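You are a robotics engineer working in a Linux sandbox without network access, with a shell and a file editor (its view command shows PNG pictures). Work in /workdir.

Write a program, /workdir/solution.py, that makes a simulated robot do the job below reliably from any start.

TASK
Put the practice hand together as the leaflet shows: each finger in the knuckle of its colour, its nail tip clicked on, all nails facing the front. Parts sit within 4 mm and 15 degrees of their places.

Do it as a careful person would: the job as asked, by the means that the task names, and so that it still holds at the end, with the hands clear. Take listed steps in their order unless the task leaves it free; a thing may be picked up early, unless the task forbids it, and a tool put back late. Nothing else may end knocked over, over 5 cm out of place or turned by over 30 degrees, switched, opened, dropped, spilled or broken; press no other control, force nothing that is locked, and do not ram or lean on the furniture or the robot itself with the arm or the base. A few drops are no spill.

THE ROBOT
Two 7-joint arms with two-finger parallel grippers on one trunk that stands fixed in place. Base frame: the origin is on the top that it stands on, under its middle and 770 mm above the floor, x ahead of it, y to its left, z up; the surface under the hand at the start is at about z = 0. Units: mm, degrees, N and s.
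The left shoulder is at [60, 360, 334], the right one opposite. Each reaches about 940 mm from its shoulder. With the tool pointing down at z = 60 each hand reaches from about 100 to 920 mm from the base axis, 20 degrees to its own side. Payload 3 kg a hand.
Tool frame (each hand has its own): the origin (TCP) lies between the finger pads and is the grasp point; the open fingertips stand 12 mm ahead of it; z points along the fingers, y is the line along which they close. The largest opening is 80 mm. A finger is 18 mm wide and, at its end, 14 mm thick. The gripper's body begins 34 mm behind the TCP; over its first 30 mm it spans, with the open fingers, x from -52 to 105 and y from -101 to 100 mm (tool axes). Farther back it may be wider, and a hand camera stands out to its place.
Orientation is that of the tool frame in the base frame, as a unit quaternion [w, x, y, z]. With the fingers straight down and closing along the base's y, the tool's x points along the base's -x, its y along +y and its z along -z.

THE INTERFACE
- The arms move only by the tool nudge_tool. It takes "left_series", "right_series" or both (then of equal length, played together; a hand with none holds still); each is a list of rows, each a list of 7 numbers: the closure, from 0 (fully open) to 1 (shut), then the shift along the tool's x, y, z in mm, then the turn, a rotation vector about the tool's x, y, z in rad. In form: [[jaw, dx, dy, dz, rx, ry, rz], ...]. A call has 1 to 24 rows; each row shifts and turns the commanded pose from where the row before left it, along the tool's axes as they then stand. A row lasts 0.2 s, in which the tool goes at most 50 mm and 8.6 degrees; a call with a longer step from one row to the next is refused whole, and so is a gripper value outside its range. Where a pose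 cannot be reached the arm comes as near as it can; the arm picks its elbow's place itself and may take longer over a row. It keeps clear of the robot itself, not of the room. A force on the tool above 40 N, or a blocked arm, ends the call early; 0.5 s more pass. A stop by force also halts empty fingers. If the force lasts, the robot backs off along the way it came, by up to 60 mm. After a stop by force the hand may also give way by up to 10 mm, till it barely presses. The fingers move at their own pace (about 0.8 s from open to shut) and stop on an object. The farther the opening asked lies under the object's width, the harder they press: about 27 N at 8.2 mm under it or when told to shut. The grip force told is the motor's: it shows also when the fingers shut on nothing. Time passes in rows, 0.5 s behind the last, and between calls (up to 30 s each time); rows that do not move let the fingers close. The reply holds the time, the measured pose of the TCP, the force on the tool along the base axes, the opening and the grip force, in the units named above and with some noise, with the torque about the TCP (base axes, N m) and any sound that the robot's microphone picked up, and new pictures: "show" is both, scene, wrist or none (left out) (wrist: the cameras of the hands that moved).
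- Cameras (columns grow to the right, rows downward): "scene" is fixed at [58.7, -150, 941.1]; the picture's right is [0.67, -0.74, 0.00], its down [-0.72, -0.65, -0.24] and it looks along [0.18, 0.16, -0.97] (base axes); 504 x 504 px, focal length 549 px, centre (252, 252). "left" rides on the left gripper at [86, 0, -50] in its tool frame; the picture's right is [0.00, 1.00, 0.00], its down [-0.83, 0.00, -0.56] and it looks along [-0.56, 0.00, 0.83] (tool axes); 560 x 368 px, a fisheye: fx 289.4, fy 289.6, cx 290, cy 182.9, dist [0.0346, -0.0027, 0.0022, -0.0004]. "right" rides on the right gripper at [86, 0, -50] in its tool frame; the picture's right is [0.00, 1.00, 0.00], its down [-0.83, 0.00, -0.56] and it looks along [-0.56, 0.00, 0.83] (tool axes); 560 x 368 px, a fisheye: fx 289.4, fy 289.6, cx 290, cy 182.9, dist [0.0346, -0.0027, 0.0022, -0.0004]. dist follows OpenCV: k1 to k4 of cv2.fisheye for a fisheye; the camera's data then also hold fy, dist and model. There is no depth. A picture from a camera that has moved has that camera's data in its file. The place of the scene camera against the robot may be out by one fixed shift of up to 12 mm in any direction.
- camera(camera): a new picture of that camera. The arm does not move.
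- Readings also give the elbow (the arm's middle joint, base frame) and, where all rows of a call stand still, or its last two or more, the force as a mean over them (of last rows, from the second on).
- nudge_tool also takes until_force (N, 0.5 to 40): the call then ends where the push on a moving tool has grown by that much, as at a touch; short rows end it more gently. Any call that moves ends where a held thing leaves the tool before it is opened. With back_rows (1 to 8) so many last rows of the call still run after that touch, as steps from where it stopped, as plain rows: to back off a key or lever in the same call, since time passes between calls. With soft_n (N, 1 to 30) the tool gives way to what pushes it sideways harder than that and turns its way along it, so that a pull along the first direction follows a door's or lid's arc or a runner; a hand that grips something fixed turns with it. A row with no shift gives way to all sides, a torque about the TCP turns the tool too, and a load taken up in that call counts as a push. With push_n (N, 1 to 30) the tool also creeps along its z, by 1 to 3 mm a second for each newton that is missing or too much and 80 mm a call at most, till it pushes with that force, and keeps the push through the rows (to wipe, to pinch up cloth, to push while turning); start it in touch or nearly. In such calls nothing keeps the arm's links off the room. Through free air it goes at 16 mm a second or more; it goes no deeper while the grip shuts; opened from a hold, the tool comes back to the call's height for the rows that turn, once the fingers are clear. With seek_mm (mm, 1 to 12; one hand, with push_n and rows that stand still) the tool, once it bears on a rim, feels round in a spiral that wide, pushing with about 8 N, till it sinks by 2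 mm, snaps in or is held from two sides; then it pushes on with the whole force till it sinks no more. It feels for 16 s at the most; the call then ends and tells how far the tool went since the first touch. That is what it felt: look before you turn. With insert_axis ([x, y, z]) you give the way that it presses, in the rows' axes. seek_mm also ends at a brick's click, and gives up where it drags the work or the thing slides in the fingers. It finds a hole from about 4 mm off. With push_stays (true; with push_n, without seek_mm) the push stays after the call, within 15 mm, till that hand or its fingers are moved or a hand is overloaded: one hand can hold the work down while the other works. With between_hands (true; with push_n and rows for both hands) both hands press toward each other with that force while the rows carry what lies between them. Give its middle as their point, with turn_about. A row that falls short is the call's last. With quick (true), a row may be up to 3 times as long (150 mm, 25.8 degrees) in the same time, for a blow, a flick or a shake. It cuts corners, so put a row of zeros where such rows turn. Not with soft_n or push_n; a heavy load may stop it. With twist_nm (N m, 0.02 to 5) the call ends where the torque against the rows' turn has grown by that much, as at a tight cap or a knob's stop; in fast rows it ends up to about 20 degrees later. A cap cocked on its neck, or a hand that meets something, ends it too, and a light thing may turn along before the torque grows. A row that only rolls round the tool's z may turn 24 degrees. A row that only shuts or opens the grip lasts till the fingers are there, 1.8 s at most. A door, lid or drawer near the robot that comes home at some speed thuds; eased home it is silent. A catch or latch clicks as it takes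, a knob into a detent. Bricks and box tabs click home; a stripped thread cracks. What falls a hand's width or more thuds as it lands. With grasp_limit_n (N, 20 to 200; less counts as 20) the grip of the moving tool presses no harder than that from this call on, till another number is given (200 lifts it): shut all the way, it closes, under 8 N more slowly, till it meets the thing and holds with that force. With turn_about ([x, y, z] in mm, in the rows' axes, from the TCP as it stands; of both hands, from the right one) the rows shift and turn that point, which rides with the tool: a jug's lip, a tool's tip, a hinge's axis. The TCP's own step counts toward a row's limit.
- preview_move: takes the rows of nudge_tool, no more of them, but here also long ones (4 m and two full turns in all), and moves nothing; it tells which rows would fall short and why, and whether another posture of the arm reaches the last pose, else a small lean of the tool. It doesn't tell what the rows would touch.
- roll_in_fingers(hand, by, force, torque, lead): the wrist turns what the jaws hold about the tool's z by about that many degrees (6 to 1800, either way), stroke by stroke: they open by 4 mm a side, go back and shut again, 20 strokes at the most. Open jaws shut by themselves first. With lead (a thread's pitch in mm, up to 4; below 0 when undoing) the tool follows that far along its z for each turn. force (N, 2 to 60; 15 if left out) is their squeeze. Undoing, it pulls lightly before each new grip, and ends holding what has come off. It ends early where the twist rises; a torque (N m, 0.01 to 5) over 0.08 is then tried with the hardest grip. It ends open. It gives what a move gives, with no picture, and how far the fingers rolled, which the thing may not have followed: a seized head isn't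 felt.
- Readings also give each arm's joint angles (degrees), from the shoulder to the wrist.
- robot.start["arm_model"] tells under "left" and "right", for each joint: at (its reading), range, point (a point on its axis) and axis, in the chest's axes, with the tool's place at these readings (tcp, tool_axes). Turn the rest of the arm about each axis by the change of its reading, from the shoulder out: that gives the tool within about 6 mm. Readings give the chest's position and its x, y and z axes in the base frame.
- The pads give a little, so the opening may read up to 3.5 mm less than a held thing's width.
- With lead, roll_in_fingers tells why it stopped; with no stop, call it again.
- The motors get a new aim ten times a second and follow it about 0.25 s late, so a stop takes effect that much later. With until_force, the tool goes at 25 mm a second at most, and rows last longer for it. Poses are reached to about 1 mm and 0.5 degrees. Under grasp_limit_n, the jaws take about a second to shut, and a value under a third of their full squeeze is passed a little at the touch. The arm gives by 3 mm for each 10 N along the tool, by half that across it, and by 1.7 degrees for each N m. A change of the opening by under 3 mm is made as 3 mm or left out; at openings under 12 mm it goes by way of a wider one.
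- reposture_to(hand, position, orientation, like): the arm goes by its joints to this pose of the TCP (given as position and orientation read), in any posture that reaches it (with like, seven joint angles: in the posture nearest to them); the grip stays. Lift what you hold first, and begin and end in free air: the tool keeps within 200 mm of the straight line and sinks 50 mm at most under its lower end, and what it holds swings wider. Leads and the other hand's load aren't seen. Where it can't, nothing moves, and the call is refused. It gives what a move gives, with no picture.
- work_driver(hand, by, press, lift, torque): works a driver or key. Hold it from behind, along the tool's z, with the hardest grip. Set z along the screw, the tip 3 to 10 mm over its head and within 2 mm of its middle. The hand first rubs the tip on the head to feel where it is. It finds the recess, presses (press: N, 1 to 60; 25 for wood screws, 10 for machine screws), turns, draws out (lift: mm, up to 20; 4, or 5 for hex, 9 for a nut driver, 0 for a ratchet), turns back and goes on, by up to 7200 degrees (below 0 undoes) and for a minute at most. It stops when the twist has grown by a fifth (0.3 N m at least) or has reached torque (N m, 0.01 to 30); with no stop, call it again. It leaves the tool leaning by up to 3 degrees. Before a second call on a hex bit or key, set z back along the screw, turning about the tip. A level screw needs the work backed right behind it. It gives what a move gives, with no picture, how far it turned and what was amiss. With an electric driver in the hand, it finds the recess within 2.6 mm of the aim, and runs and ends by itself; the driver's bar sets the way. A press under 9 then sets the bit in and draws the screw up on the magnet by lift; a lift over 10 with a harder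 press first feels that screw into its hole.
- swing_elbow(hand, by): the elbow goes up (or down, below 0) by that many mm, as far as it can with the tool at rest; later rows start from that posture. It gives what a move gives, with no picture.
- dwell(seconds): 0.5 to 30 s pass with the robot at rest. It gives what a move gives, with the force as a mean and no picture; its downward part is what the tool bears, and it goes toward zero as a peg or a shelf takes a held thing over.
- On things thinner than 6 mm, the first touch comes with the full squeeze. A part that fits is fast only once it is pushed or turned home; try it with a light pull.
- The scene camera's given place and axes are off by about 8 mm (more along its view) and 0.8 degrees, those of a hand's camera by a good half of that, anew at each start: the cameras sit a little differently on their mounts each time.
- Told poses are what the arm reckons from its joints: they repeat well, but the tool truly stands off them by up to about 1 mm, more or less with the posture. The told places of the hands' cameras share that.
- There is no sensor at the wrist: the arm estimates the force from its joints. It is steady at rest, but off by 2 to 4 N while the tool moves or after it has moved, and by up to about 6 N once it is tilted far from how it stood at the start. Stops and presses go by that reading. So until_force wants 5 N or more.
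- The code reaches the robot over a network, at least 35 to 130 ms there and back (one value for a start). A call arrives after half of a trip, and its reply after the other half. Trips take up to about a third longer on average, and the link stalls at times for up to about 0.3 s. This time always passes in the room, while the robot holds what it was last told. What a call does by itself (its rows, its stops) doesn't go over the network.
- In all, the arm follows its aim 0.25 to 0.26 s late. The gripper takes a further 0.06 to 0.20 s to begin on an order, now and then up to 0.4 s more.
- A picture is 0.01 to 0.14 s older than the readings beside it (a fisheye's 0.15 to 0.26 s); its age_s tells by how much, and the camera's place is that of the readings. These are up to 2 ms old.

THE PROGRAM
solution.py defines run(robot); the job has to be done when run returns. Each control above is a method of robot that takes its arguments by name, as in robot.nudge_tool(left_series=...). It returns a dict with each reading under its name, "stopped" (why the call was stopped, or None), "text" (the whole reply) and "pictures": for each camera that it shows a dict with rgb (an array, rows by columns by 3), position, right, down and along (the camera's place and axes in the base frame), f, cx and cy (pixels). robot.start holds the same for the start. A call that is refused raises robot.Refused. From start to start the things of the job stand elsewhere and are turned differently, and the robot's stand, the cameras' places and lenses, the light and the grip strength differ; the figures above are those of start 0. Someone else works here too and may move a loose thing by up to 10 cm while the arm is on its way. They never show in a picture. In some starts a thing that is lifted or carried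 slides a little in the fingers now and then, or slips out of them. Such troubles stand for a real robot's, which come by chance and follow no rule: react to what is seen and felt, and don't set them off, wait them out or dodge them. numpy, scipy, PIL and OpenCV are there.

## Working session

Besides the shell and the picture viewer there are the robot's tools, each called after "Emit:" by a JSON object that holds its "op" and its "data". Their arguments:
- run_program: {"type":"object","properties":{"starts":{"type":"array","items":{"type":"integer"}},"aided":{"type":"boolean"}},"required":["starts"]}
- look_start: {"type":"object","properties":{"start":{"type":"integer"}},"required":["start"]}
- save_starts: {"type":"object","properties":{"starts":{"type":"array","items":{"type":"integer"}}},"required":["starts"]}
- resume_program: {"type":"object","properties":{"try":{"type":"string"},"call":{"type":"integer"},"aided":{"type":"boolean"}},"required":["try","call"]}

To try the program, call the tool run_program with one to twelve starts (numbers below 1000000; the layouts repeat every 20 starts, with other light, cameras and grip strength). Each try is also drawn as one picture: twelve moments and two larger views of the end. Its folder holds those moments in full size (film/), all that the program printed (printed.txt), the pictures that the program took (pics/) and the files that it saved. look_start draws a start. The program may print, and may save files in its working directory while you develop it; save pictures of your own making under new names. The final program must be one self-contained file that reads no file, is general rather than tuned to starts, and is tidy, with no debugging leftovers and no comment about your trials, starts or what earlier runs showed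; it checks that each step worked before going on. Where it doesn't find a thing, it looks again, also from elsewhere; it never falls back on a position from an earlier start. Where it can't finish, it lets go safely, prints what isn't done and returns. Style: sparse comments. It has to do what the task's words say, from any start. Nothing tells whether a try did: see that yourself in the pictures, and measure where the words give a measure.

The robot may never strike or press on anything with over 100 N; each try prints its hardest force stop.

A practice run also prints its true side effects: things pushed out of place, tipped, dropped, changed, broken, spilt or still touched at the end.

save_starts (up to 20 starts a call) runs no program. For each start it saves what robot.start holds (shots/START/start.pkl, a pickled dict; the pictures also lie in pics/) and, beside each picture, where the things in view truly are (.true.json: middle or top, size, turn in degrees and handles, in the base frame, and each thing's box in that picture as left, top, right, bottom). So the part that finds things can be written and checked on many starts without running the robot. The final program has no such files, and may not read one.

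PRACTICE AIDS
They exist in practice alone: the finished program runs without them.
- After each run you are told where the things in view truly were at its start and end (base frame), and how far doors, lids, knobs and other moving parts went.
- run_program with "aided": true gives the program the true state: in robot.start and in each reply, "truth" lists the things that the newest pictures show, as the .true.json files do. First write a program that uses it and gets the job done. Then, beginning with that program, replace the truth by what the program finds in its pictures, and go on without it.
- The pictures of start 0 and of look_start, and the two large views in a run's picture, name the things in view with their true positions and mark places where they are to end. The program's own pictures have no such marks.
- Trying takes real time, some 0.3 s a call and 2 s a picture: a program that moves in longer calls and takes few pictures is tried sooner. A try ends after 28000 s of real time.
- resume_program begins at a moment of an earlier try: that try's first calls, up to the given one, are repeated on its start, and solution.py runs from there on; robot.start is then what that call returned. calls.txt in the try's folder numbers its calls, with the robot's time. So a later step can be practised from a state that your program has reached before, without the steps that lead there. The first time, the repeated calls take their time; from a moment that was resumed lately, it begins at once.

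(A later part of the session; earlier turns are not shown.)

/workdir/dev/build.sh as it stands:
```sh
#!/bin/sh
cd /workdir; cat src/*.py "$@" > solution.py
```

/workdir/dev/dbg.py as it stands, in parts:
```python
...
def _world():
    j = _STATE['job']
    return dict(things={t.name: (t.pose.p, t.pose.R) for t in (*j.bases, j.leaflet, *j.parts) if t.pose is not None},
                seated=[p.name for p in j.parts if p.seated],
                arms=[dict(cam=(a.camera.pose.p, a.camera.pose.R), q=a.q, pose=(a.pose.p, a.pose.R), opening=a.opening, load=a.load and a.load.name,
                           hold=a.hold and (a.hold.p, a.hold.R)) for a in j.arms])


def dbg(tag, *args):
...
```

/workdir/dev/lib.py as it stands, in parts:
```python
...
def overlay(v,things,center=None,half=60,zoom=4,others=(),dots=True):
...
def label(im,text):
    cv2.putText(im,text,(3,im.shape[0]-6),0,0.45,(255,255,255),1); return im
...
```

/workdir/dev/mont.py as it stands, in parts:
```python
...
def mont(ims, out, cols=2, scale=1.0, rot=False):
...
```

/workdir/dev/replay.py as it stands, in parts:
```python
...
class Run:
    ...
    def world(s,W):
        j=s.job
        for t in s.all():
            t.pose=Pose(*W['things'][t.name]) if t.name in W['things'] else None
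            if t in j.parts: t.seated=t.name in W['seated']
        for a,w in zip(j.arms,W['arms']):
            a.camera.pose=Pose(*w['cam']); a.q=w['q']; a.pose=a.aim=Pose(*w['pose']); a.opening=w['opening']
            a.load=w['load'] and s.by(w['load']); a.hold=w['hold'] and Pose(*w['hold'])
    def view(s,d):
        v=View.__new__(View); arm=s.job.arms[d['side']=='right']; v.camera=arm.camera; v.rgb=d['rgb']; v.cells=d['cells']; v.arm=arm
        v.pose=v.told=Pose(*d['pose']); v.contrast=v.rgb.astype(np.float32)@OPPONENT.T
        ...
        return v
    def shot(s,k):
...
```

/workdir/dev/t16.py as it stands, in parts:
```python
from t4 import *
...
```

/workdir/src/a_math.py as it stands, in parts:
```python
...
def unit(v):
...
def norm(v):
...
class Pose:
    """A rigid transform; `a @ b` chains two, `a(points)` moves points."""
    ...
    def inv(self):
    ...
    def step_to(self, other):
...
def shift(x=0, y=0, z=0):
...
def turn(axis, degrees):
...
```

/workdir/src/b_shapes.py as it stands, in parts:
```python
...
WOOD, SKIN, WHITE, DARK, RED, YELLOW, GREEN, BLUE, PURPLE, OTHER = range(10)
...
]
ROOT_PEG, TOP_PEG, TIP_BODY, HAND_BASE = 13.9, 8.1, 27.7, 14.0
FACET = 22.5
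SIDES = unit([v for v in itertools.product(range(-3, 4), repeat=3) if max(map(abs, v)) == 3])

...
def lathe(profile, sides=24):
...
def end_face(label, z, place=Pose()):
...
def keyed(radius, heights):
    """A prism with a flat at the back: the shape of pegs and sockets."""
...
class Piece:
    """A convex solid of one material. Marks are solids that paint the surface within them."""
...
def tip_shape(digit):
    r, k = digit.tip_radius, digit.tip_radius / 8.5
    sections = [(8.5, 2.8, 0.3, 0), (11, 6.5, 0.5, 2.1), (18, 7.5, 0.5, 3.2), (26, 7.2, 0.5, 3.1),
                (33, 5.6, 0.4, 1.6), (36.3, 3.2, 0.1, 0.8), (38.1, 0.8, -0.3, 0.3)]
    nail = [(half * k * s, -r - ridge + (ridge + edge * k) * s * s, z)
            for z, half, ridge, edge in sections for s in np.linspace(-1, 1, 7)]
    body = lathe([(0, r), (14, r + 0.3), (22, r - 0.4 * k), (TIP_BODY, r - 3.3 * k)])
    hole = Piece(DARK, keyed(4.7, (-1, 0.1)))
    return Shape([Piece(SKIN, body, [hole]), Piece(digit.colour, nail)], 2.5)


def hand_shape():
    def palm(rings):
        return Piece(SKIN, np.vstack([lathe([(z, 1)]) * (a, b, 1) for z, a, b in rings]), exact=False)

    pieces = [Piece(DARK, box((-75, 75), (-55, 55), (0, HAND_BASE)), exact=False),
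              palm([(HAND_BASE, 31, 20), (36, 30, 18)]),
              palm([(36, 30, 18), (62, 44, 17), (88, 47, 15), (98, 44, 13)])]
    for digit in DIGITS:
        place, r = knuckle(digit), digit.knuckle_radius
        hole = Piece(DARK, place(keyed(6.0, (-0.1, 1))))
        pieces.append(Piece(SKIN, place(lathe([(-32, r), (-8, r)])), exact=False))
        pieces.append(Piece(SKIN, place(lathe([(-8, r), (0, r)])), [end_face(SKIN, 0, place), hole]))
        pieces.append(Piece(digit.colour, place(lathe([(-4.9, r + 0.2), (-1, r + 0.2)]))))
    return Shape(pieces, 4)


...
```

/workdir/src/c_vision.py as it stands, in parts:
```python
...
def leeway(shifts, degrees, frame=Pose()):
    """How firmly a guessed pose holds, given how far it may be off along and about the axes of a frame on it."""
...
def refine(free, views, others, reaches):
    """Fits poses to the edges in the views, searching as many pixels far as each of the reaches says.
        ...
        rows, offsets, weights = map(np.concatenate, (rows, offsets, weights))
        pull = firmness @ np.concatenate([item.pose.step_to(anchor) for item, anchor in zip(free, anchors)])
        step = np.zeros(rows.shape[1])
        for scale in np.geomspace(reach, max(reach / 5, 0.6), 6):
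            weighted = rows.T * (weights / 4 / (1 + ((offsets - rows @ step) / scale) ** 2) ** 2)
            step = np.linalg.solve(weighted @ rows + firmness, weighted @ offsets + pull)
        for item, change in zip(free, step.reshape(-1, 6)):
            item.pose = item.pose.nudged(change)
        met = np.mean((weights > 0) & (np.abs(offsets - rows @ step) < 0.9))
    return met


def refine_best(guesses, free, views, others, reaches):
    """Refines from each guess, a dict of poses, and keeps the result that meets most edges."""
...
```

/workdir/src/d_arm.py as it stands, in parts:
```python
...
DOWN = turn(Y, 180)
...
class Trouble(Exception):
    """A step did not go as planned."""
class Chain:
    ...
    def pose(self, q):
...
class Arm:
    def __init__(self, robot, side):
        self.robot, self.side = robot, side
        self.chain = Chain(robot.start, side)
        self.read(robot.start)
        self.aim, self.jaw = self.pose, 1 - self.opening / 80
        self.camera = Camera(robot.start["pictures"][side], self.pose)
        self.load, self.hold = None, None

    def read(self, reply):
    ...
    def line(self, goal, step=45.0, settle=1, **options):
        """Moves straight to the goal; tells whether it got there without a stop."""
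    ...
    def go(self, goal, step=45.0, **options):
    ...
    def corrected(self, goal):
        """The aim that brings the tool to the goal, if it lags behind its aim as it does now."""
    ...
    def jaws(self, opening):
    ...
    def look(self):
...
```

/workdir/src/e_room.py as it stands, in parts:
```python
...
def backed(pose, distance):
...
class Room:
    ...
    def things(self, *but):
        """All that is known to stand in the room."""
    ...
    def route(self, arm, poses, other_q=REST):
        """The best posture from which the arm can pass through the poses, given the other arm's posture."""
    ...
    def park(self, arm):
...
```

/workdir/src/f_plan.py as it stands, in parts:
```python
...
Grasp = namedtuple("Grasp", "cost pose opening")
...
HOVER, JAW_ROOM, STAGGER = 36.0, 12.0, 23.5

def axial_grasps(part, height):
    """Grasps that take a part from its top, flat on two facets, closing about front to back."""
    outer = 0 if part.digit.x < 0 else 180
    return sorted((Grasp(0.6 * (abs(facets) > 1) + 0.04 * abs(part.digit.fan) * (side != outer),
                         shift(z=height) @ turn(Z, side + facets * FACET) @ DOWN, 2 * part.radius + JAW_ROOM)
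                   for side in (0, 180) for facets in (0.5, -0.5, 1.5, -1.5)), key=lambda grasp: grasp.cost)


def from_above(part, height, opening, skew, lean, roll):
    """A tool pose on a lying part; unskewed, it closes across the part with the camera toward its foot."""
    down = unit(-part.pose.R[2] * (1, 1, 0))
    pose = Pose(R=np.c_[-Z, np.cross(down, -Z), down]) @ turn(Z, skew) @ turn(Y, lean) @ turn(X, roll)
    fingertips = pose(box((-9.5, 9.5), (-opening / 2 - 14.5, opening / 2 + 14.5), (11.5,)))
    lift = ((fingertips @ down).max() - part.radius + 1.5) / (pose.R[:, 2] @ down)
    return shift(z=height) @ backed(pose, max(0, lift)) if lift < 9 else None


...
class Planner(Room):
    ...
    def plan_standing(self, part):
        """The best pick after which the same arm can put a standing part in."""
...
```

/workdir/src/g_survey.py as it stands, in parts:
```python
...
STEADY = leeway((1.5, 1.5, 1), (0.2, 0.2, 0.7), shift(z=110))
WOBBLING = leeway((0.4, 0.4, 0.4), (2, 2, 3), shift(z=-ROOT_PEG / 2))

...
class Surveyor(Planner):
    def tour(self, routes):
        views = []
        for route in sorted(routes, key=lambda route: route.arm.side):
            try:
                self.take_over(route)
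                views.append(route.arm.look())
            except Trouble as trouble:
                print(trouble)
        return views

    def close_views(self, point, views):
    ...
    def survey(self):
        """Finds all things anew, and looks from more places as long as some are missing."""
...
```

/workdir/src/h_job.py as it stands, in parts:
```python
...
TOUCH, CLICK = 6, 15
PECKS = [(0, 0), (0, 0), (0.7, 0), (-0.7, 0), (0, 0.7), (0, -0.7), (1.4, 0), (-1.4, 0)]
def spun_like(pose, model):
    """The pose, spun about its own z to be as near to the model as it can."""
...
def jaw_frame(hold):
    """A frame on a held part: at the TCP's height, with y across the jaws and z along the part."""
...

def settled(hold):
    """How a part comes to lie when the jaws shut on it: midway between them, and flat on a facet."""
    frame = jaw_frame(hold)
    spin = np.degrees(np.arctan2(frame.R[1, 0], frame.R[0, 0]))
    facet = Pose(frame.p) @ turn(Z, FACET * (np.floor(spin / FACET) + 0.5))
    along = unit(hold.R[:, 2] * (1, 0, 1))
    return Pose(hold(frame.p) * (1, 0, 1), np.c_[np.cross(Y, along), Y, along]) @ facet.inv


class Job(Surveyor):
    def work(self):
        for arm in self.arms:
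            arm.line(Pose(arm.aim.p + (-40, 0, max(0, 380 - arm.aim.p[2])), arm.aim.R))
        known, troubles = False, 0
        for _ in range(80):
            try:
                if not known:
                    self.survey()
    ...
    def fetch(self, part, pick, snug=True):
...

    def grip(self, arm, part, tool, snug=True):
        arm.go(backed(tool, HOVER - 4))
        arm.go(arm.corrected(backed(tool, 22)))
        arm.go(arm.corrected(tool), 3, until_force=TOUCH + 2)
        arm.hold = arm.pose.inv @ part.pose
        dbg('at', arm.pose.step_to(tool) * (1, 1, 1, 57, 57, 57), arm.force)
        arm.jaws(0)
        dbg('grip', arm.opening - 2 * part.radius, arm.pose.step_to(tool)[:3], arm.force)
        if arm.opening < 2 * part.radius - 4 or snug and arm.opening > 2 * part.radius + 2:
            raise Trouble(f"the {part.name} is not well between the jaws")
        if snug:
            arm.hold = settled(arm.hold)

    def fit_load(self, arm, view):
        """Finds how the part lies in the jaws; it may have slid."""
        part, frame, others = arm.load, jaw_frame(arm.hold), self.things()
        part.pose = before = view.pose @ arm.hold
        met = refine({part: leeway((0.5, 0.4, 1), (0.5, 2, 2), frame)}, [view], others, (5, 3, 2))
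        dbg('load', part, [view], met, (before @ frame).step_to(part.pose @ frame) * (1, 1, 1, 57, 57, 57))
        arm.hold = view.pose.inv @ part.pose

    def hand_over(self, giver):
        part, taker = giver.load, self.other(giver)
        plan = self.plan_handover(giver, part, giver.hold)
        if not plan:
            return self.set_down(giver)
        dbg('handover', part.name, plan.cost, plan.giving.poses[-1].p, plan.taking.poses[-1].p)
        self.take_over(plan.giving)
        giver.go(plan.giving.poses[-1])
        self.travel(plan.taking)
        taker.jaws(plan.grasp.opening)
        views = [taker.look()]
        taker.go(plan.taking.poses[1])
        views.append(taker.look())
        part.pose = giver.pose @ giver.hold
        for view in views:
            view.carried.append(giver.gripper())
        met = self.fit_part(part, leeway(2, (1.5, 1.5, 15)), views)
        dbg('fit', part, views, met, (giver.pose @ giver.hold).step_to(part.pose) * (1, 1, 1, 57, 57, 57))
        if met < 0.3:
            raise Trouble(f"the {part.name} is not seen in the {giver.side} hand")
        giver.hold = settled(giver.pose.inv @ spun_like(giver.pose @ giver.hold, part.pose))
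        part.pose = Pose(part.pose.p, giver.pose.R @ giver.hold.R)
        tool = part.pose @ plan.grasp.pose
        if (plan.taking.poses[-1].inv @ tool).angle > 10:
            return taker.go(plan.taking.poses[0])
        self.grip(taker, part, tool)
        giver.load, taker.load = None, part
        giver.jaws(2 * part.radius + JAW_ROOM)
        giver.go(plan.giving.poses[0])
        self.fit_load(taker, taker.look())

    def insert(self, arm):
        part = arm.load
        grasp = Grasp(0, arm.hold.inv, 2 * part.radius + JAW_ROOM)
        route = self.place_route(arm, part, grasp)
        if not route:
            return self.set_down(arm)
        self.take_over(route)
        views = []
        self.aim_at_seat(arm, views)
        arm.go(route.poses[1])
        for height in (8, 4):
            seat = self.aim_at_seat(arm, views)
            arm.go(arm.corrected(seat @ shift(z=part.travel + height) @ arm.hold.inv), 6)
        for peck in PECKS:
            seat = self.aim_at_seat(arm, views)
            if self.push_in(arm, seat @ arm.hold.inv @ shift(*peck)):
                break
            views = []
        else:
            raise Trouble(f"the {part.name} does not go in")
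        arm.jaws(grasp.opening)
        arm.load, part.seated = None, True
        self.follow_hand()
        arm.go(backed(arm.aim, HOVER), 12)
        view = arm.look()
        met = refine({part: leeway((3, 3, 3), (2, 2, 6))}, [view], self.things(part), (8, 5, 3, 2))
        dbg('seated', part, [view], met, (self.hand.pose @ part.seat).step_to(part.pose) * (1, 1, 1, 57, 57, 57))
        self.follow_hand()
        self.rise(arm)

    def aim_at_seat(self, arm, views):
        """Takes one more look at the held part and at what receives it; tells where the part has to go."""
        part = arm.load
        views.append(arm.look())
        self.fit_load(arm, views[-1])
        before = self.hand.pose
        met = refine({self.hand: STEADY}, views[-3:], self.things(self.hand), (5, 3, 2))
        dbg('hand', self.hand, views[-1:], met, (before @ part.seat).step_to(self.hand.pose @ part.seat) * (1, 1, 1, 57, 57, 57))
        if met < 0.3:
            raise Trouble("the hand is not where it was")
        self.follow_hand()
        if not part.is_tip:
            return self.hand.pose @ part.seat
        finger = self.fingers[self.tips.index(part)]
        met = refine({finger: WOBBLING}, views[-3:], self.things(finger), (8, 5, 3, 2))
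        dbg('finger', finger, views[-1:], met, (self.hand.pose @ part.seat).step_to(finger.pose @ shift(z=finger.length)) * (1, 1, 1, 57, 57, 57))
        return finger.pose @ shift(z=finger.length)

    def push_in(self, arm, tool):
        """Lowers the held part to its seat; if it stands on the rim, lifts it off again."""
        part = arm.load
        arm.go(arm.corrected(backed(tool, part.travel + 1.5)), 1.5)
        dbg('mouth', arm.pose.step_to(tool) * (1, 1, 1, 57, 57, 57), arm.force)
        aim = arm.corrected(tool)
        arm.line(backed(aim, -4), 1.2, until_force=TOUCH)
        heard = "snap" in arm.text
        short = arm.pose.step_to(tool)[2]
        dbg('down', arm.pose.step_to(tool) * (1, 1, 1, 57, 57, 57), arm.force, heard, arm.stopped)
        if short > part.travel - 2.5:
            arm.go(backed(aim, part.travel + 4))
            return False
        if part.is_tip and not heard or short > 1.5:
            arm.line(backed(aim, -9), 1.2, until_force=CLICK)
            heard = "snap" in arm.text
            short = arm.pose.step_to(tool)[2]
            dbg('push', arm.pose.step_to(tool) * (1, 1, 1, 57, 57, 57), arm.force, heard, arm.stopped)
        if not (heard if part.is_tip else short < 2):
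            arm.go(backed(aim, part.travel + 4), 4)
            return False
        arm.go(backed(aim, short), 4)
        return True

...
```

View /workdir/v/a.png

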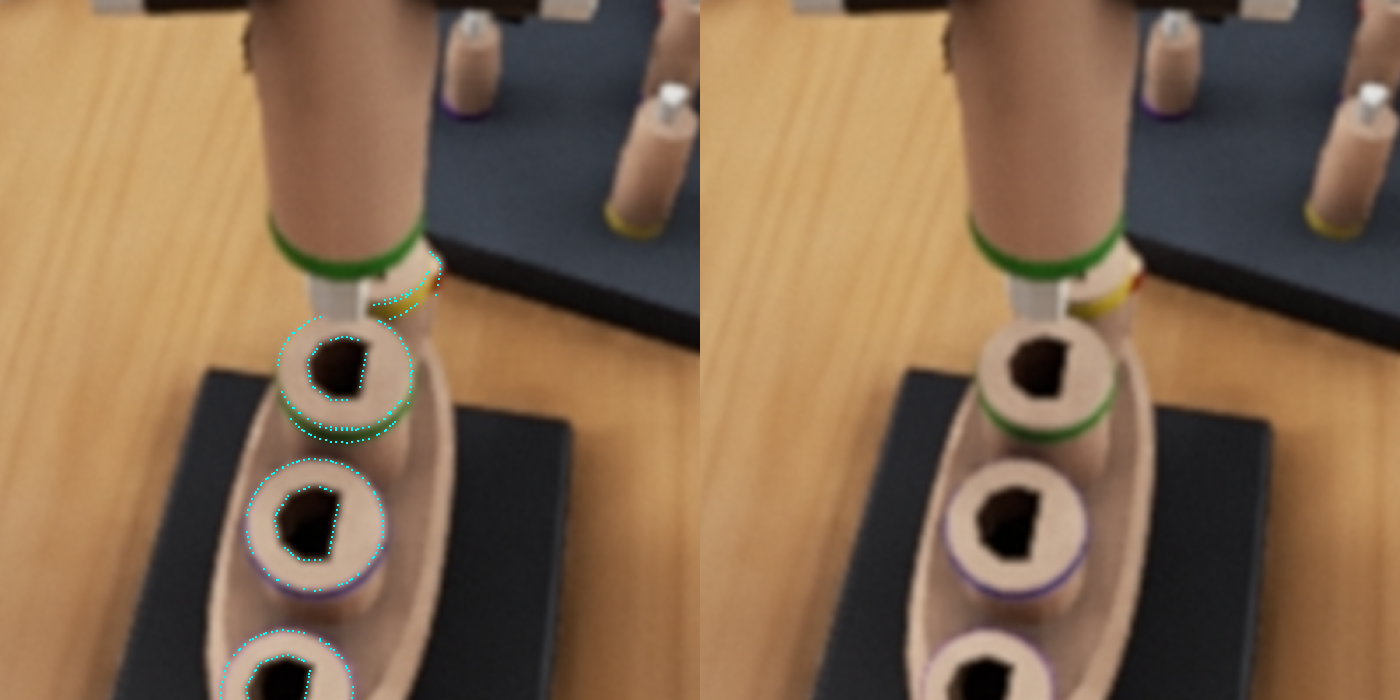

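```bash
cd /workdir && python - <<'EOF'
def sub(f,a,b):
    s=open(f).read(); assert s.count(a)>=1,(f,a); open(f,'w').write(s.replace(a,b))
f='src/b_shapes.py'
sub(f,'''    sections = [(8.5, 2.8, 0.3, 0), (11, 6.5, 0.5, 2.1), (18, 7.5, 0.5, 3.2), (26, 7.2, 0.5, 3.1),
                (33, 5.6, 0.4, 1.6), (36.3, 3.2, 0.1, 0.8), (38.1, 0.8, -0.3, 0.3)]''','''    sections = [(9, 3.7, 0.7, -0.1), (11, 6.85, 0.9, 2), (18, 7.6, 0.9, 3.1), (26, 7.4, 0.9, 3),
                (33, 5.55, 0.8, 1.4), (36.3, 2.85, 0.5, 0.7), (38.2, 0.8, 0.1, 0.2)]''')
sub(f,"lathe([(0, r), (14, r + 0.3), (22, r - 0.4 * k), (TIP_BODY, r - 3.3 * k)])","lathe([(0, r + 0.15), (14, r + 0.26), (22, r - 0.47 * k), (TIP_BODY, r - 3.3 * k)])")
sub(f,"Piece(SKIN, body, [hole]), Piece(digit.colour, nail)","Piece(SKIN, body, [hole, end_face(SKIN, TIP_BODY)]), Piece(digit.colour, nail)")
sub(f,"27.7, 14.0","27.3, 14.0")
sub(f,"keyed(6.0,","keyed(5.92,")
sub(f,"lathe([(-4.9, r + 0.2), (-1, r + 0.2)])","lathe([(-4.75, r + 0.18), (-0.85, r + 0.18)])")
EOF
cd dev; python t31.py 013; echo; python t17.py 0 1 2 3 4 5 6 7 8 9 > /tmp/a.txt & python t17.py 10 11 12 13 14 15 16 17 18 19 > /tmp/b.txt; wait; cat /tmp/a.txt /tmp/b.txt | cut -c1-150
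```

```text
 middle finger -168.8: -171.0 -166.1 -178.3 -178.2 -167.6 
 ring finger 168.8: 169.7 168.8 168.5 166.9 168.1 166.7 167.3 
 index finger -11.2: -11.1 -10.3 -10.3 -12.5 -11.0 
 little finger 168.8: 164.1 164.1 164.0 163.3 163.6 
 thumb finger -33.8: -39.6 -38.2 -51.8 -51.4 -51.3 -49.3 -51.1 -49.0 -49.2 -47.9 -50.5 -48.6 
0 mi 1>0 (0.22 m87) | ri 0>0 (0.35 m87) | in -2>-3 (0.13 m86) | li -1>-1 (0.27 m79) | th -2>-1 (0.22 m84) 0.22
1 mi 5>3 (0.21 m82) | ri -3>-2 (0.23 m82) | in 0>-1 (0.18 m79) | li -2>-1 (0.18 m82) 0.21
2 mi 0>0 (0.39 m94) | ri 0>0 (0.17 m83) | in -3>-3 (0.26 m78) | li -2>-1 (0.17 m80) 0.22
3 mi 0>-1 (0.40 m90) | ri 2>0 (0.18 m85) | in -1>-2 (0.22 m84) | li 1>1 (0.27 m86) | th 1>2 (0.29 m83) 0.22
4 mi -1>-1 (0.20 m82) | ri -2>-1 (0.22 m84) | in 1>1 (0.21 m84) | li 3>2 (0.12 m83) 0.22
5 mi 1>1 (0.18 m88) | ri -24>-22 (0.03 m81) | in 5>4 (0.31 m78) | li 0>0 (0.17 m82) 0.21
6 mi 0>0 (0.11 m87) | ri 0>0 (0.33 m86) | in -1>-1 (0.34 m78) | li -3>-2 (0.18 m85) 0.21
7  0.28
8 mi 0>0 (0.17 m84) | ri -3>-2 (0.14 m81) | in -2>-3 (0.20 m78) | li 20>16 (0.07 m79) 0.23
9 mi 1>0 (0.30 m87) | ri 0>-3 (0.03 m79) | in -5>-5 (0.30 m81) | li 0>1 (0.11 m84) | th 0>-1 (0.21 m75) 0.22
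4.956097892131948 -0.8392425922847017
10 mi -3>-3 (0.10 m90) | ri 0>-1 (0.26 m91) | in 1>1 (0.20 m80) | li 3>3 (0.33 m86) | th -2>-3 (0.15 m76) 0.2
11 mi -3>-2 (0.27 m89) | ri -1>-1 (0.32 m87) | in 2>2 (0.42 m90) | li -1>-1 (0.15 m89) | th -4>-2 (0.22 m81) 0.2
12 mi 0>0 (0.22 m89) | ri -2>-1 (0.30 m81) | in -4>-5 (0.25 m84) | li 0>-1 (0.11 m84) 0.22
13 mi -2>-2 (0.16 m92) | ri -1>-2 (0.35 m90) | in 0>0 (0.16 m79) | li 1>1 (0.17 m92) | th -3>-1 (0.32 m79) 0.21
14 mi -1>-1 (0.33 m83) | ri -4>-4 (0.38 m89) | in 0>0 (0.19 m87) | li 0>0 (0.36 m84) | th -2>-1 (0.27 m88) 0.23
15 mi -1>-3 (0.31 m82) | ri 0>0 (0.31 m87) | in -1>-1 (0.13 m90) | li 1>1 (0.34 m88) | th -2>-2 (0.20 m86) 0.22
16 mi -4>-4 (0.33 m89) | ri -2>-2 (0.38 m92) | in -1>-2 (0.17 m84) | li -1>0 (0.27 m84) | th 3>2 (0.31 m90) 0.21
17 mi 1>0 (0.24 m82) | ri -6>-5 (0.20 m80) | in -1>-2 (0.32 m84) | li 0>0 (0.26 m89) 0.22
18 mi -4>-5 (0.42 m91) | ri -2>-1 (0.35 m92) | in -3>-4 (0.27 m86) | li 0>0 (0.37 m82) | th 0>-1 (0.33 m90) 0.22
19 mi 0>0 (0.23 m87) | ri -13>-12 (0.13 m83) | in -1>-2 (0.27 m80) | li 0>0 (0.17 m85) 0.21
2.5845502271637346 -1.7043703274606532
```

```bash
cd /workdir && cat > dev/e17.py <<'EOF'
def SETUP(job):
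    def work():
        L,R=job.arms
        for arm in job.arms: arm.line(Pose(arm.aim.p + (-40, 0, max(0, 380 - arm.aim.p[2])), arm.aim.R))
        job.survey()
        for part in (job.fingers[0],job.tips[1]):
            pick=job.plan_standing(part); arm=pick.route.arm; job.fetch(part,pick); P=arm.aim
            for k in range(25):
                arm.go(Pose(P.p+(20,0,90),P.R)); arm.go(P); v=arm.look(); part.pose=v.pose@arm.hold; dbg('load',part,[v],arm.opening)
            job.park(arm)
    job.work=work
EOF
sh dev/build.sh dev/dbg.py dev/e17.py
```

```text
(no output)
```

Emit:
{"op": "run_program", "data": {"starts": [0,20]}}

```text
start 0: the program ran to its end; ended at 275 s after 227 calls; force stops 0; side effects: wj middle is still touched; picture: runs/017_start0/film.png
truly, at the start (base frame, mm): practice hand middle [256.0, 20.0, 66.0], turned -91.0 degrees; practice thumb middle [354.0, 272.0, 29.0], turned -91.0 degrees; practice index finger middle [329.0, 164.0, 40.0], turned -123.0 degrees; practice middle finger middle [284.0, 260.0, 45.0], turned -95.0 degrees; practice ring finger middle [341.0, 218.0, 42.0], turned -78.0 degrees; practice little finger middle [272.0, 205.0, 34.0], turned -113.0 degrees; red nail tip middle [249.0, -212.0, 31.0], turned -118.0 degrees; yellow nail tip middle [287.0, -240.0, 20.0], turned 167.0 degrees; green nail tip middle [245.0, -278.0, 21.0], turned -127.0 degrees; blue nail tip middle [318.0, -201.0, 31.0], turned -111.0 degrees; purple nail tip middle [293.0, -308.0, 31.0], turned -89.0 degrees; practice hand leaflet middle [597.0, -126.0, 133.0], turned -103.0 degrees; nail tip board middle [277.0, -248.0, 9.0], turned -103.0 degrees; finger block middle [312.0, 225.0, 10.0], turned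 -103.0 degrees
truly, at the end (base frame, mm): practice hand middle [256.0, 20.0, 66.0], turned -91.0 degrees; practice middle finger middle [498.0, -562.0, 516.0], turned 176.0 degrees; red nail tip middle [249.0, -212.0, 31.0], turned -118.0 degrees; yellow nail tip middle [287.0, -240.0, 20.0], turned 167.0 degrees; green nail tip middle [245.0, -278.0, 21.0], turned -127.0 degrees; blue nail tip middle [414.0, -228.0, 23.0], turned -53.0 degrees; purple nail tip middle [293.0, -308.0, 31.0], turned -89.0 degrees; nail tip board middle [277.0, -248.0, 9.0], turned -103.0 degrees; practice hand leaflet middle [597.0, -126.0, 133.0], turned -103.0 degrees
Traceback (most recent call last):
  File "solution.py", line 1711, in run
    job.work()
    ~~~~~~~~^^
  File "solution.py", line 1729, in work
    arm.go(Pose(P.p+(20,0,90),P.R)); arm.go(P); v=arm.look(); part.pose=v.pose@arm.hold; dbg('load',part,[v],arm.opening)
                                     ~~~~~~^^^
  File "solution.py", line 887, in go
    raise Trouble(f"the {self.side} arm was stopped: {self.stopped or 'out of reach'}")
<run_path>.Trouble: the left arm was stopped: stopped in row 4 (left hand): the held thing left the tool; the commanded pose is now the measured one

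start 20: the program ran to its end; ended at 341 s after 295 calls; force stops 0; side effects: wj middle is still touched; wj ring tip is still touched; picture: runs/017_start20/film.png
truly, at the start (base frame, mm): practice hand middle [256.0, 20.0, 66.0], turned -91.0 degrees; practice thumb middle [354.0, 272.0, 29.0], turned -91.0 degrees; practice index finger middle [329.0, 164.0, 40.0], turned -123.0 degrees; practice middle finger middle [284.0, 260.0, 45.0], turned -95.0 degrees; practice ring finger middle [341.0, 218.0, 42.0], turned -78.0 degrees; practice little finger middle [272.0, 205.0, 34.0], turned -113.0 degrees; red nail tip middle [249.0, -212.0, 31.0], turned -118.0 degrees; yellow nail tip middle [287.0, -240.0, 20.0], turned 167.0 degrees; green nail tip middle [245.0, -278.0, 21.0], turned -127.0 degrees; blue nail tip middle [318.0, -201.0, 31.0], turned -111.0 degrees; purple nail tip middle [293.0, -308.0, 31.0], turned -89.0 degrees; practice hand leaflet middle [597.0, -126.0, 133.0], turned -103.0 degrees; nail tip board middle [277.0, -248.0, 9.0], turned -103.0 degrees
truly, at the end (base frame, mm): practice hand middle [256.0, 20.0, 66.0], turned -91.0 degrees; practice thumb middle [354.0, 272.0, 29.0], turned -91.0 degrees; practice index finger middle [329.0, 164.0, 40.0], turned -123.0 degrees; practice middle finger middle [494.0, -566.0, 530.0], turned 178.0 degrees; practice ring finger middle [341.0, 218.0, 42.0], turned -78.0 degrees; practice little finger middle [272.0, 205.0, 34.0], turned -113.0 degrees; red nail tip middle [249.0, -212.0, 31.0], turned -118.0 degrees; yellow nail tip middle [287.0, -240.0, 20.0], turned 167.0 degrees; green nail tip middle [245.0, -278.0, 21.0], turned -127.0 degrees; blue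 nail tip middle [488.0, 574.0, 553.0], turned -21.0 degrees; purple nail tip middle [293.0, -308.0, 31.0], turned -89.0 degrees
```

```bash
cd /workdir && python - <<'EOF'
def sub(f,a,b):
    s=open(f).read(); assert s.count(a)>=1,(f,a); open(f,'w').write(s.replace(a,b))
sub('src/c_vision.py',"met = np.mean((weights > 0) & (np.abs(offsets - rows @ step) < 0.9))","met = np.mean((weights > 0) * np.exp(-(offsets - rows @ step) ** 2))")
EOF
cat > dev/t37.py <<'EOF'
from replay import *
R=Run(sys.argv[1]); last=None; ims=[]
for k,S in enumerate(R.shots):
    if S['tag']!='load': continue
    part,(v,)=R.shot(k)
    if part.name!=last: h0=h=v.pose.inv@part.pose; F=jaw_frame(h0); last=part.name; print('\n',part.name); prev=np.zeros(6)
    G=[{part:v.pose@h@F@shift(z=z)@turn(Y,t)@turn(Z,a)@F.inv} for z in (0,-4) for t in (0,8,-8) for a in (0,15,-15)]
    m=refine_best(G,{part:leeway((2,.3,3),(.3,5,10),F)},[v],R.job.things(part),(6,4,3,2,1.5))
    h=v.pose.inv@part.pose; d=(h0@F).step_to(h@F)*(1,1,1,57.3,57.3,57.3)
    big=(np.abs(d-prev)>(1.2,1,1,1,2,4)).any(); prev=d
    if big or len(sys.argv)>2: print(k,'%.2f'%m,d.round(1),R.job.arms[part.is_tip==0].opening); ims.append(label(overlay(v,[part],v.pose((0,0,10)),80,1.5)[:,40:-40].copy(),str(k)))
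mont(ims,'/workdir/v/a.png',9,1)
EOF
cd dev; python t37.py 017_start20; python t37.py 017_start0
```

```text
 middle finger

 ring nail tip
30 0.76 [-0.5 -0.3  0.6  0.4  3.3 -2.2] 16.6
36 0.73 [-1.1 -0.   0.5 -0.4 -2.1 -0.7] 16.5
37 0.75 [-2.1  0.2  1.2 -1.5 -3.6  1.3] 16.5
38 0.81 [-0.4  0.1  0.1 -1.5 -0.6  1.1] 16.5

 middle finger
6 0.75 [-0.2  0.1 -2.7 -0.  -0.4 -2. ] 16.9
12 0.79 [-0.2  0.1 -7.2  0.  -0.1 -1.6] 16.5
14 0.75 [ 0.5  0.1 -9.2  0.1  0.2 -2.2] 16.5
16 0.80 [  0.6   0.1 -10.2   0.    0.3  -1.7] 16.1

 ring nail tip
```

View /workdir/v/a.png

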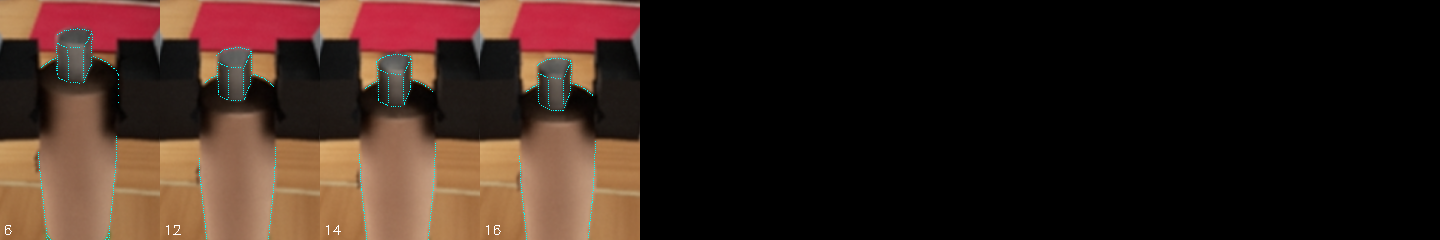

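```bash
cd /workdir
python - <<'EOF'
import re
def sub(f,a,b):
    s=open(f).read(); assert s.count(a)>=1,(f,a); open(f,'w').write(s.replace(a,b))
def cut(f,a,b,new):
    s=open(f).read(); i=s.index(a); j=s.index(b,i); open(f,'w').write(s[:i]+new+s[j:])
sub('src/b_shapes.py',"FACET = 22.5\n","")
cut('src/f_plan.py','def axial_grasps','def from_above','''def axial_grasps(part, height):
    """Grasps that take a part from its top, closing about front to back."""
    outer = 0 if part.digit.x < 0 else 180
    return sorted((Grasp((skew / 40) ** 2 + 0.04 * abs(part.digit.fan) * (side != outer),
                         shift(z=height) @ turn(Z, side + skew) @ DOWN, 2 * part.radius + JAW_ROOM)
                   for side in (0, 180) for skew in (0, 18, -18, 36, -36)), key=lambda grasp: grasp.cost)


''')
sub('src/d_arm.py',"self.load, self.hold = None, None","self.load = self.hold = self.first_hold = None")
f='src/h_job.py'
cut(f,'def settled','class Job','''def settled(hold):
    """How a part comes to lie when the jaws shut on it: midway between them, and flat on both."""
    frame, along = jaw_frame(hold), unit(hold.R[:, 2] * (1, 0, 1))
    return Pose(hold(frame.p) * (1, 0, 1), np.c_[np.cross(Y, along), Y, along]) @ frame.inv


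''')
cut(f,'    def grip(','    def hand_over','''    def grip(self, arm, part, tool, snug=True):
        arm.go(backed(tool, HOVER - 10))
        arm.go(arm.corrected(tool), 3, until_force=TOUCH + 2)
        arm.jaws(0)
        dbg('grip', arm.opening - 2 * part.radius, arm.pose.step_to(tool)[:3], arm.force)
        if arm.opening < 2 * part.radius - 4 or snug and arm.opening > 2 * part.radius + 2:
            raise Trouble(f"the {part.name} is not well between the jaws")
        arm.hold = arm.first_hold = settled(arm.pose.inv @ part.pose) if snug else arm.pose.inv @ part.pose

    def fit_load(self, arm, view):
        """Finds how the part lies in the jaws. Mostly it can only have slid along its axis and spun about it."""
        part, others = arm.load, self.things()
        known = spun_like(arm.first_hold @ shift(z=(arm.first_hold.inv @ arm.hold).p[2]), arm.hold)
        frame = jaw_frame(known)

        def fit(spread, slides, tilts):
            guesses = [{part: view.pose @ known @ frame @ turn(Y, tilt) @ shift(z=slide) @ turn(Z, spin) @ frame.inv}
                       for slide in slides for tilt in tilts for spin in (0, 15, -15)]
            refine_best(guesses, {part: spread}, [view], others, (6, 3, 2))
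            return refine({part: spread}, [view], others, (1.5,)), view.pose.inv @ part.pose

        met, hold = fit(leeway((0.25, 0.3, 3), (0.3, 0.5, 10), frame), (0, -4), (0,))
        if met < 0.55:
            better, moved = fit(leeway((2, 0.3, 3), (0.3, 5, 10), frame), (4, 0, -4, -8), (0, 12, -12))
            dbg('loose', met, better)
            if better > met + 0.08:
                met, hold, arm.first_hold = better, moved, moved
        part.pose = view.pose @ hold
        dbg('load', part, [view], met, (arm.first_hold @ frame).step_to(hold @ frame) * (1, 1, 1, 57, 57, 57))
        if met < 0.25:
            raise Trouble(f"the {part.name} is not seen in the {arm.side} hand")
        arm.hold = hold

''')
sub(f,'''        giver.hold = settled(giver.pose.inv @ spun_like(giver.pose @ giver.hold, part.pose))
        part.pose = Pose(part.pose.p, giver.pose.R @ giver.hold.R)
''','''        giver.hold = giver.first_hold = spun_like(giver.hold, giver.pose.inv @ part.pose)
''')
cut(f,'''        views = []
        self.aim_at_seat''','''        else:
            raise Trouble(f"the {part.name} does not go in")''','''        views = []
        arm.go(backed(self.aim_at_seat(arm, views), part.travel + 20), until_force=15)
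        arm.go(arm.corrected(backed(self.aim_at_seat(arm, views), part.travel + 10)))
        for peck in PECKS:
            arm.go(backed(arm.aim, -5.5), 3)
            if self.push_in(arm, self.aim_at_seat(arm, views) @ shift(*peck)):
                break
            views = []
''')
sub(f,"tells where the part has to go.","tells where the tool has to go.")
sub(f,"            return self.hand.pose @ part.seat\n","            return self.hand.pose @ part.seat @ arm.hold.inv\n")
sub(f,"return finger.pose @ shift(z=finger.length)\n","return finger.pose @ shift(z=finger.length) @ arm.hold.inv\n")
sub(f,'''        arm.go(arm.corrected(backed(tool, part.travel + 1.5)), 1.5)
        dbg('mouth', arm.pose.step_to(tool) * (1, 1, 1, 57, 57, 57), arm.force)
        aim = arm.corrected(tool)
''','''        for height in (3, 2, 1.4, 1, 0.8):
            arm.go(arm.corrected(backed(tool, part.travel + height)))
            miss = ((arm.pose @ arm.hold).inv @ tool @ arm.hold)((0, 0, 0 if part.is_tip else -ROOT_PEG))[:2]
            dbg('  step', arm.pose.step_to(tool) * (1, 1, 1, 57, 57, 57), miss)
            if height <= 2 and norm(miss) < 0.2:
                break
        aim = arm.corrected(tool)
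''')
sub(f,"arm.go(backed(aim, part.travel + 4))","arm.go(backed(aim, part.travel + 10), 6)")
sub(f,"arm.go(backed(aim, part.travel + 4), 4)","arm.go(backed(aim, part.travel + 10), 4)")
sub(f,"heard, arm.stopped)","heard)")
sub('src/g_survey.py',"WOBBLING = leeway((0.4, 0.4, 0.4)","WOBBLING = leeway((0.4, 0.4, 0.25)")
sub('dev/dbg.py',"hold=a.hold and (a.hold.p, a.hold.R))","hold=a.hold and (a.hold.p, a.hold.R), first=a.first_hold and (a.first_hold.p, a.first_hold.R))")
sub('dev/replay.py',"a.hold=w['hold'] and Pose(*w['hold'])","a.hold=w['hold'] and Pose(*w['hold']); a.first_hold=w.get('first') and Pose(*w['first'])")
EOF
sh dev/build.sh dev/dbg.py
```

```text
(no output)
```

Emit:
{"op": "run_program", "data": {"starts": [20]}}

```text
start 20: the program ran to its end; ended at 463 s after 342 calls; force stops 0; side effects: wj ring tip is still touched; picture: runs/018_start20/film.png
truly, at the start (base frame, mm): practice hand middle [256.0, 20.0, 66.0], turned -91.0 degrees; practice thumb middle [354.0, 272.0, 29.0], turned -91.0 degrees; practice index finger middle [329.0, 164.0, 40.0], turned -123.0 degrees; practice middle finger middle [284.0, 260.0, 45.0], turned -95.0 degrees; practice ring finger middle [341.0, 218.0, 42.0], turned -78.0 degrees; practice little finger middle [272.0, 205.0, 34.0], turned -113.0 degrees; red nail tip middle [249.0, -212.0, 31.0], turned -118.0 degrees; yellow nail tip middle [287.0, -240.0, 20.0], turned 167.0 degrees; green nail tip middle [245.0, -278.0, 21.0], turned -127.0 degrees; blue nail tip middle [318.0, -201.0, 31.0], turned -111.0 degrees; purple nail tip middle [293.0, -308.0, 31.0], turned -89.0 degrees; practice hand leaflet middle [597.0, -126.0, 133.0], turned -103.0 degrees; nail tip board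 middle [277.0, -248.0, 9.0], turned -103.0 degrees
truly, at the end (base frame, mm): practice hand middle [256.0, 20.0, 66.0], turned -92.0 degrees; practice thumb middle [258.0, 89.0, 98.0], turned -92.0 degrees; practice index finger middle [257.0, 59.0, 147.0], turned -91.0 degrees; practice middle finger middle [256.0, 31.0, 156.0], turned -92.0 degrees; practice ring finger middle [256.0, 4.0, 150.0], turned -92.0 degrees; practice little finger middle [255.0, -21.0, 133.0], turned -92.0 degrees; red nail tip middle [249.0, -212.0, 31.0], turned -118.0 degrees; yellow nail tip middle [287.0, -240.0, 20.0], turned 167.0 degrees; green nail tip middle [245.0, -278.0, 21.0], turned -127.0 degrees; blue nail tip middle [257.0, -3.0, 214.0], turned -86.0 degrees; purple nail tip middle [293.0, -308.0, 31.0], turned -89.0 degrees; finger block middle [312.0, 225.0, 10.0], turned -103.0 degrees; nail tip board middle [277.0, -248.0, 9.0], turned -103.0 degrees; practice hand leaflet middle [597.0, -126.0, 133.0], turned -103.0 degrees
the ring nail tip does not go in
Traceback (most recent call last):
  File "solution.py", line 1403, in work
    if not self.step():
           ~~~~~~~~~^^
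  File "solution.py", line 1419, in step
    self.insert(arm) if arm.hold.R[2, 2] < -0.9 else self.hand_over(arm)
    ~~~~~~~~~~~^^^^^
  File "solution.py", line 1539, in insert
    raise Trouble(f"the {part.name} does not go in")
<run_path>.Trouble: the ring nail tip does not go in

During handling of the above exception, another exception occurred:

Traceback (most recent call last):
  File "solution.py", line 1719, in run
    job.work()
    ~~~~~~~~^^
  File "solution.py", line 1407, in work
    dbg('trouble', self)
    ~~~^^^^^^^^^^^^^^^^^
  File "solution.py", line 1687, in dbg
    if _STATE.get('strict'): raise SystemError('strict stop')
                             ^^^^^^^^^^^^^^^^^^^^^^^^^^^^^^^^
SystemError: strict stop
```

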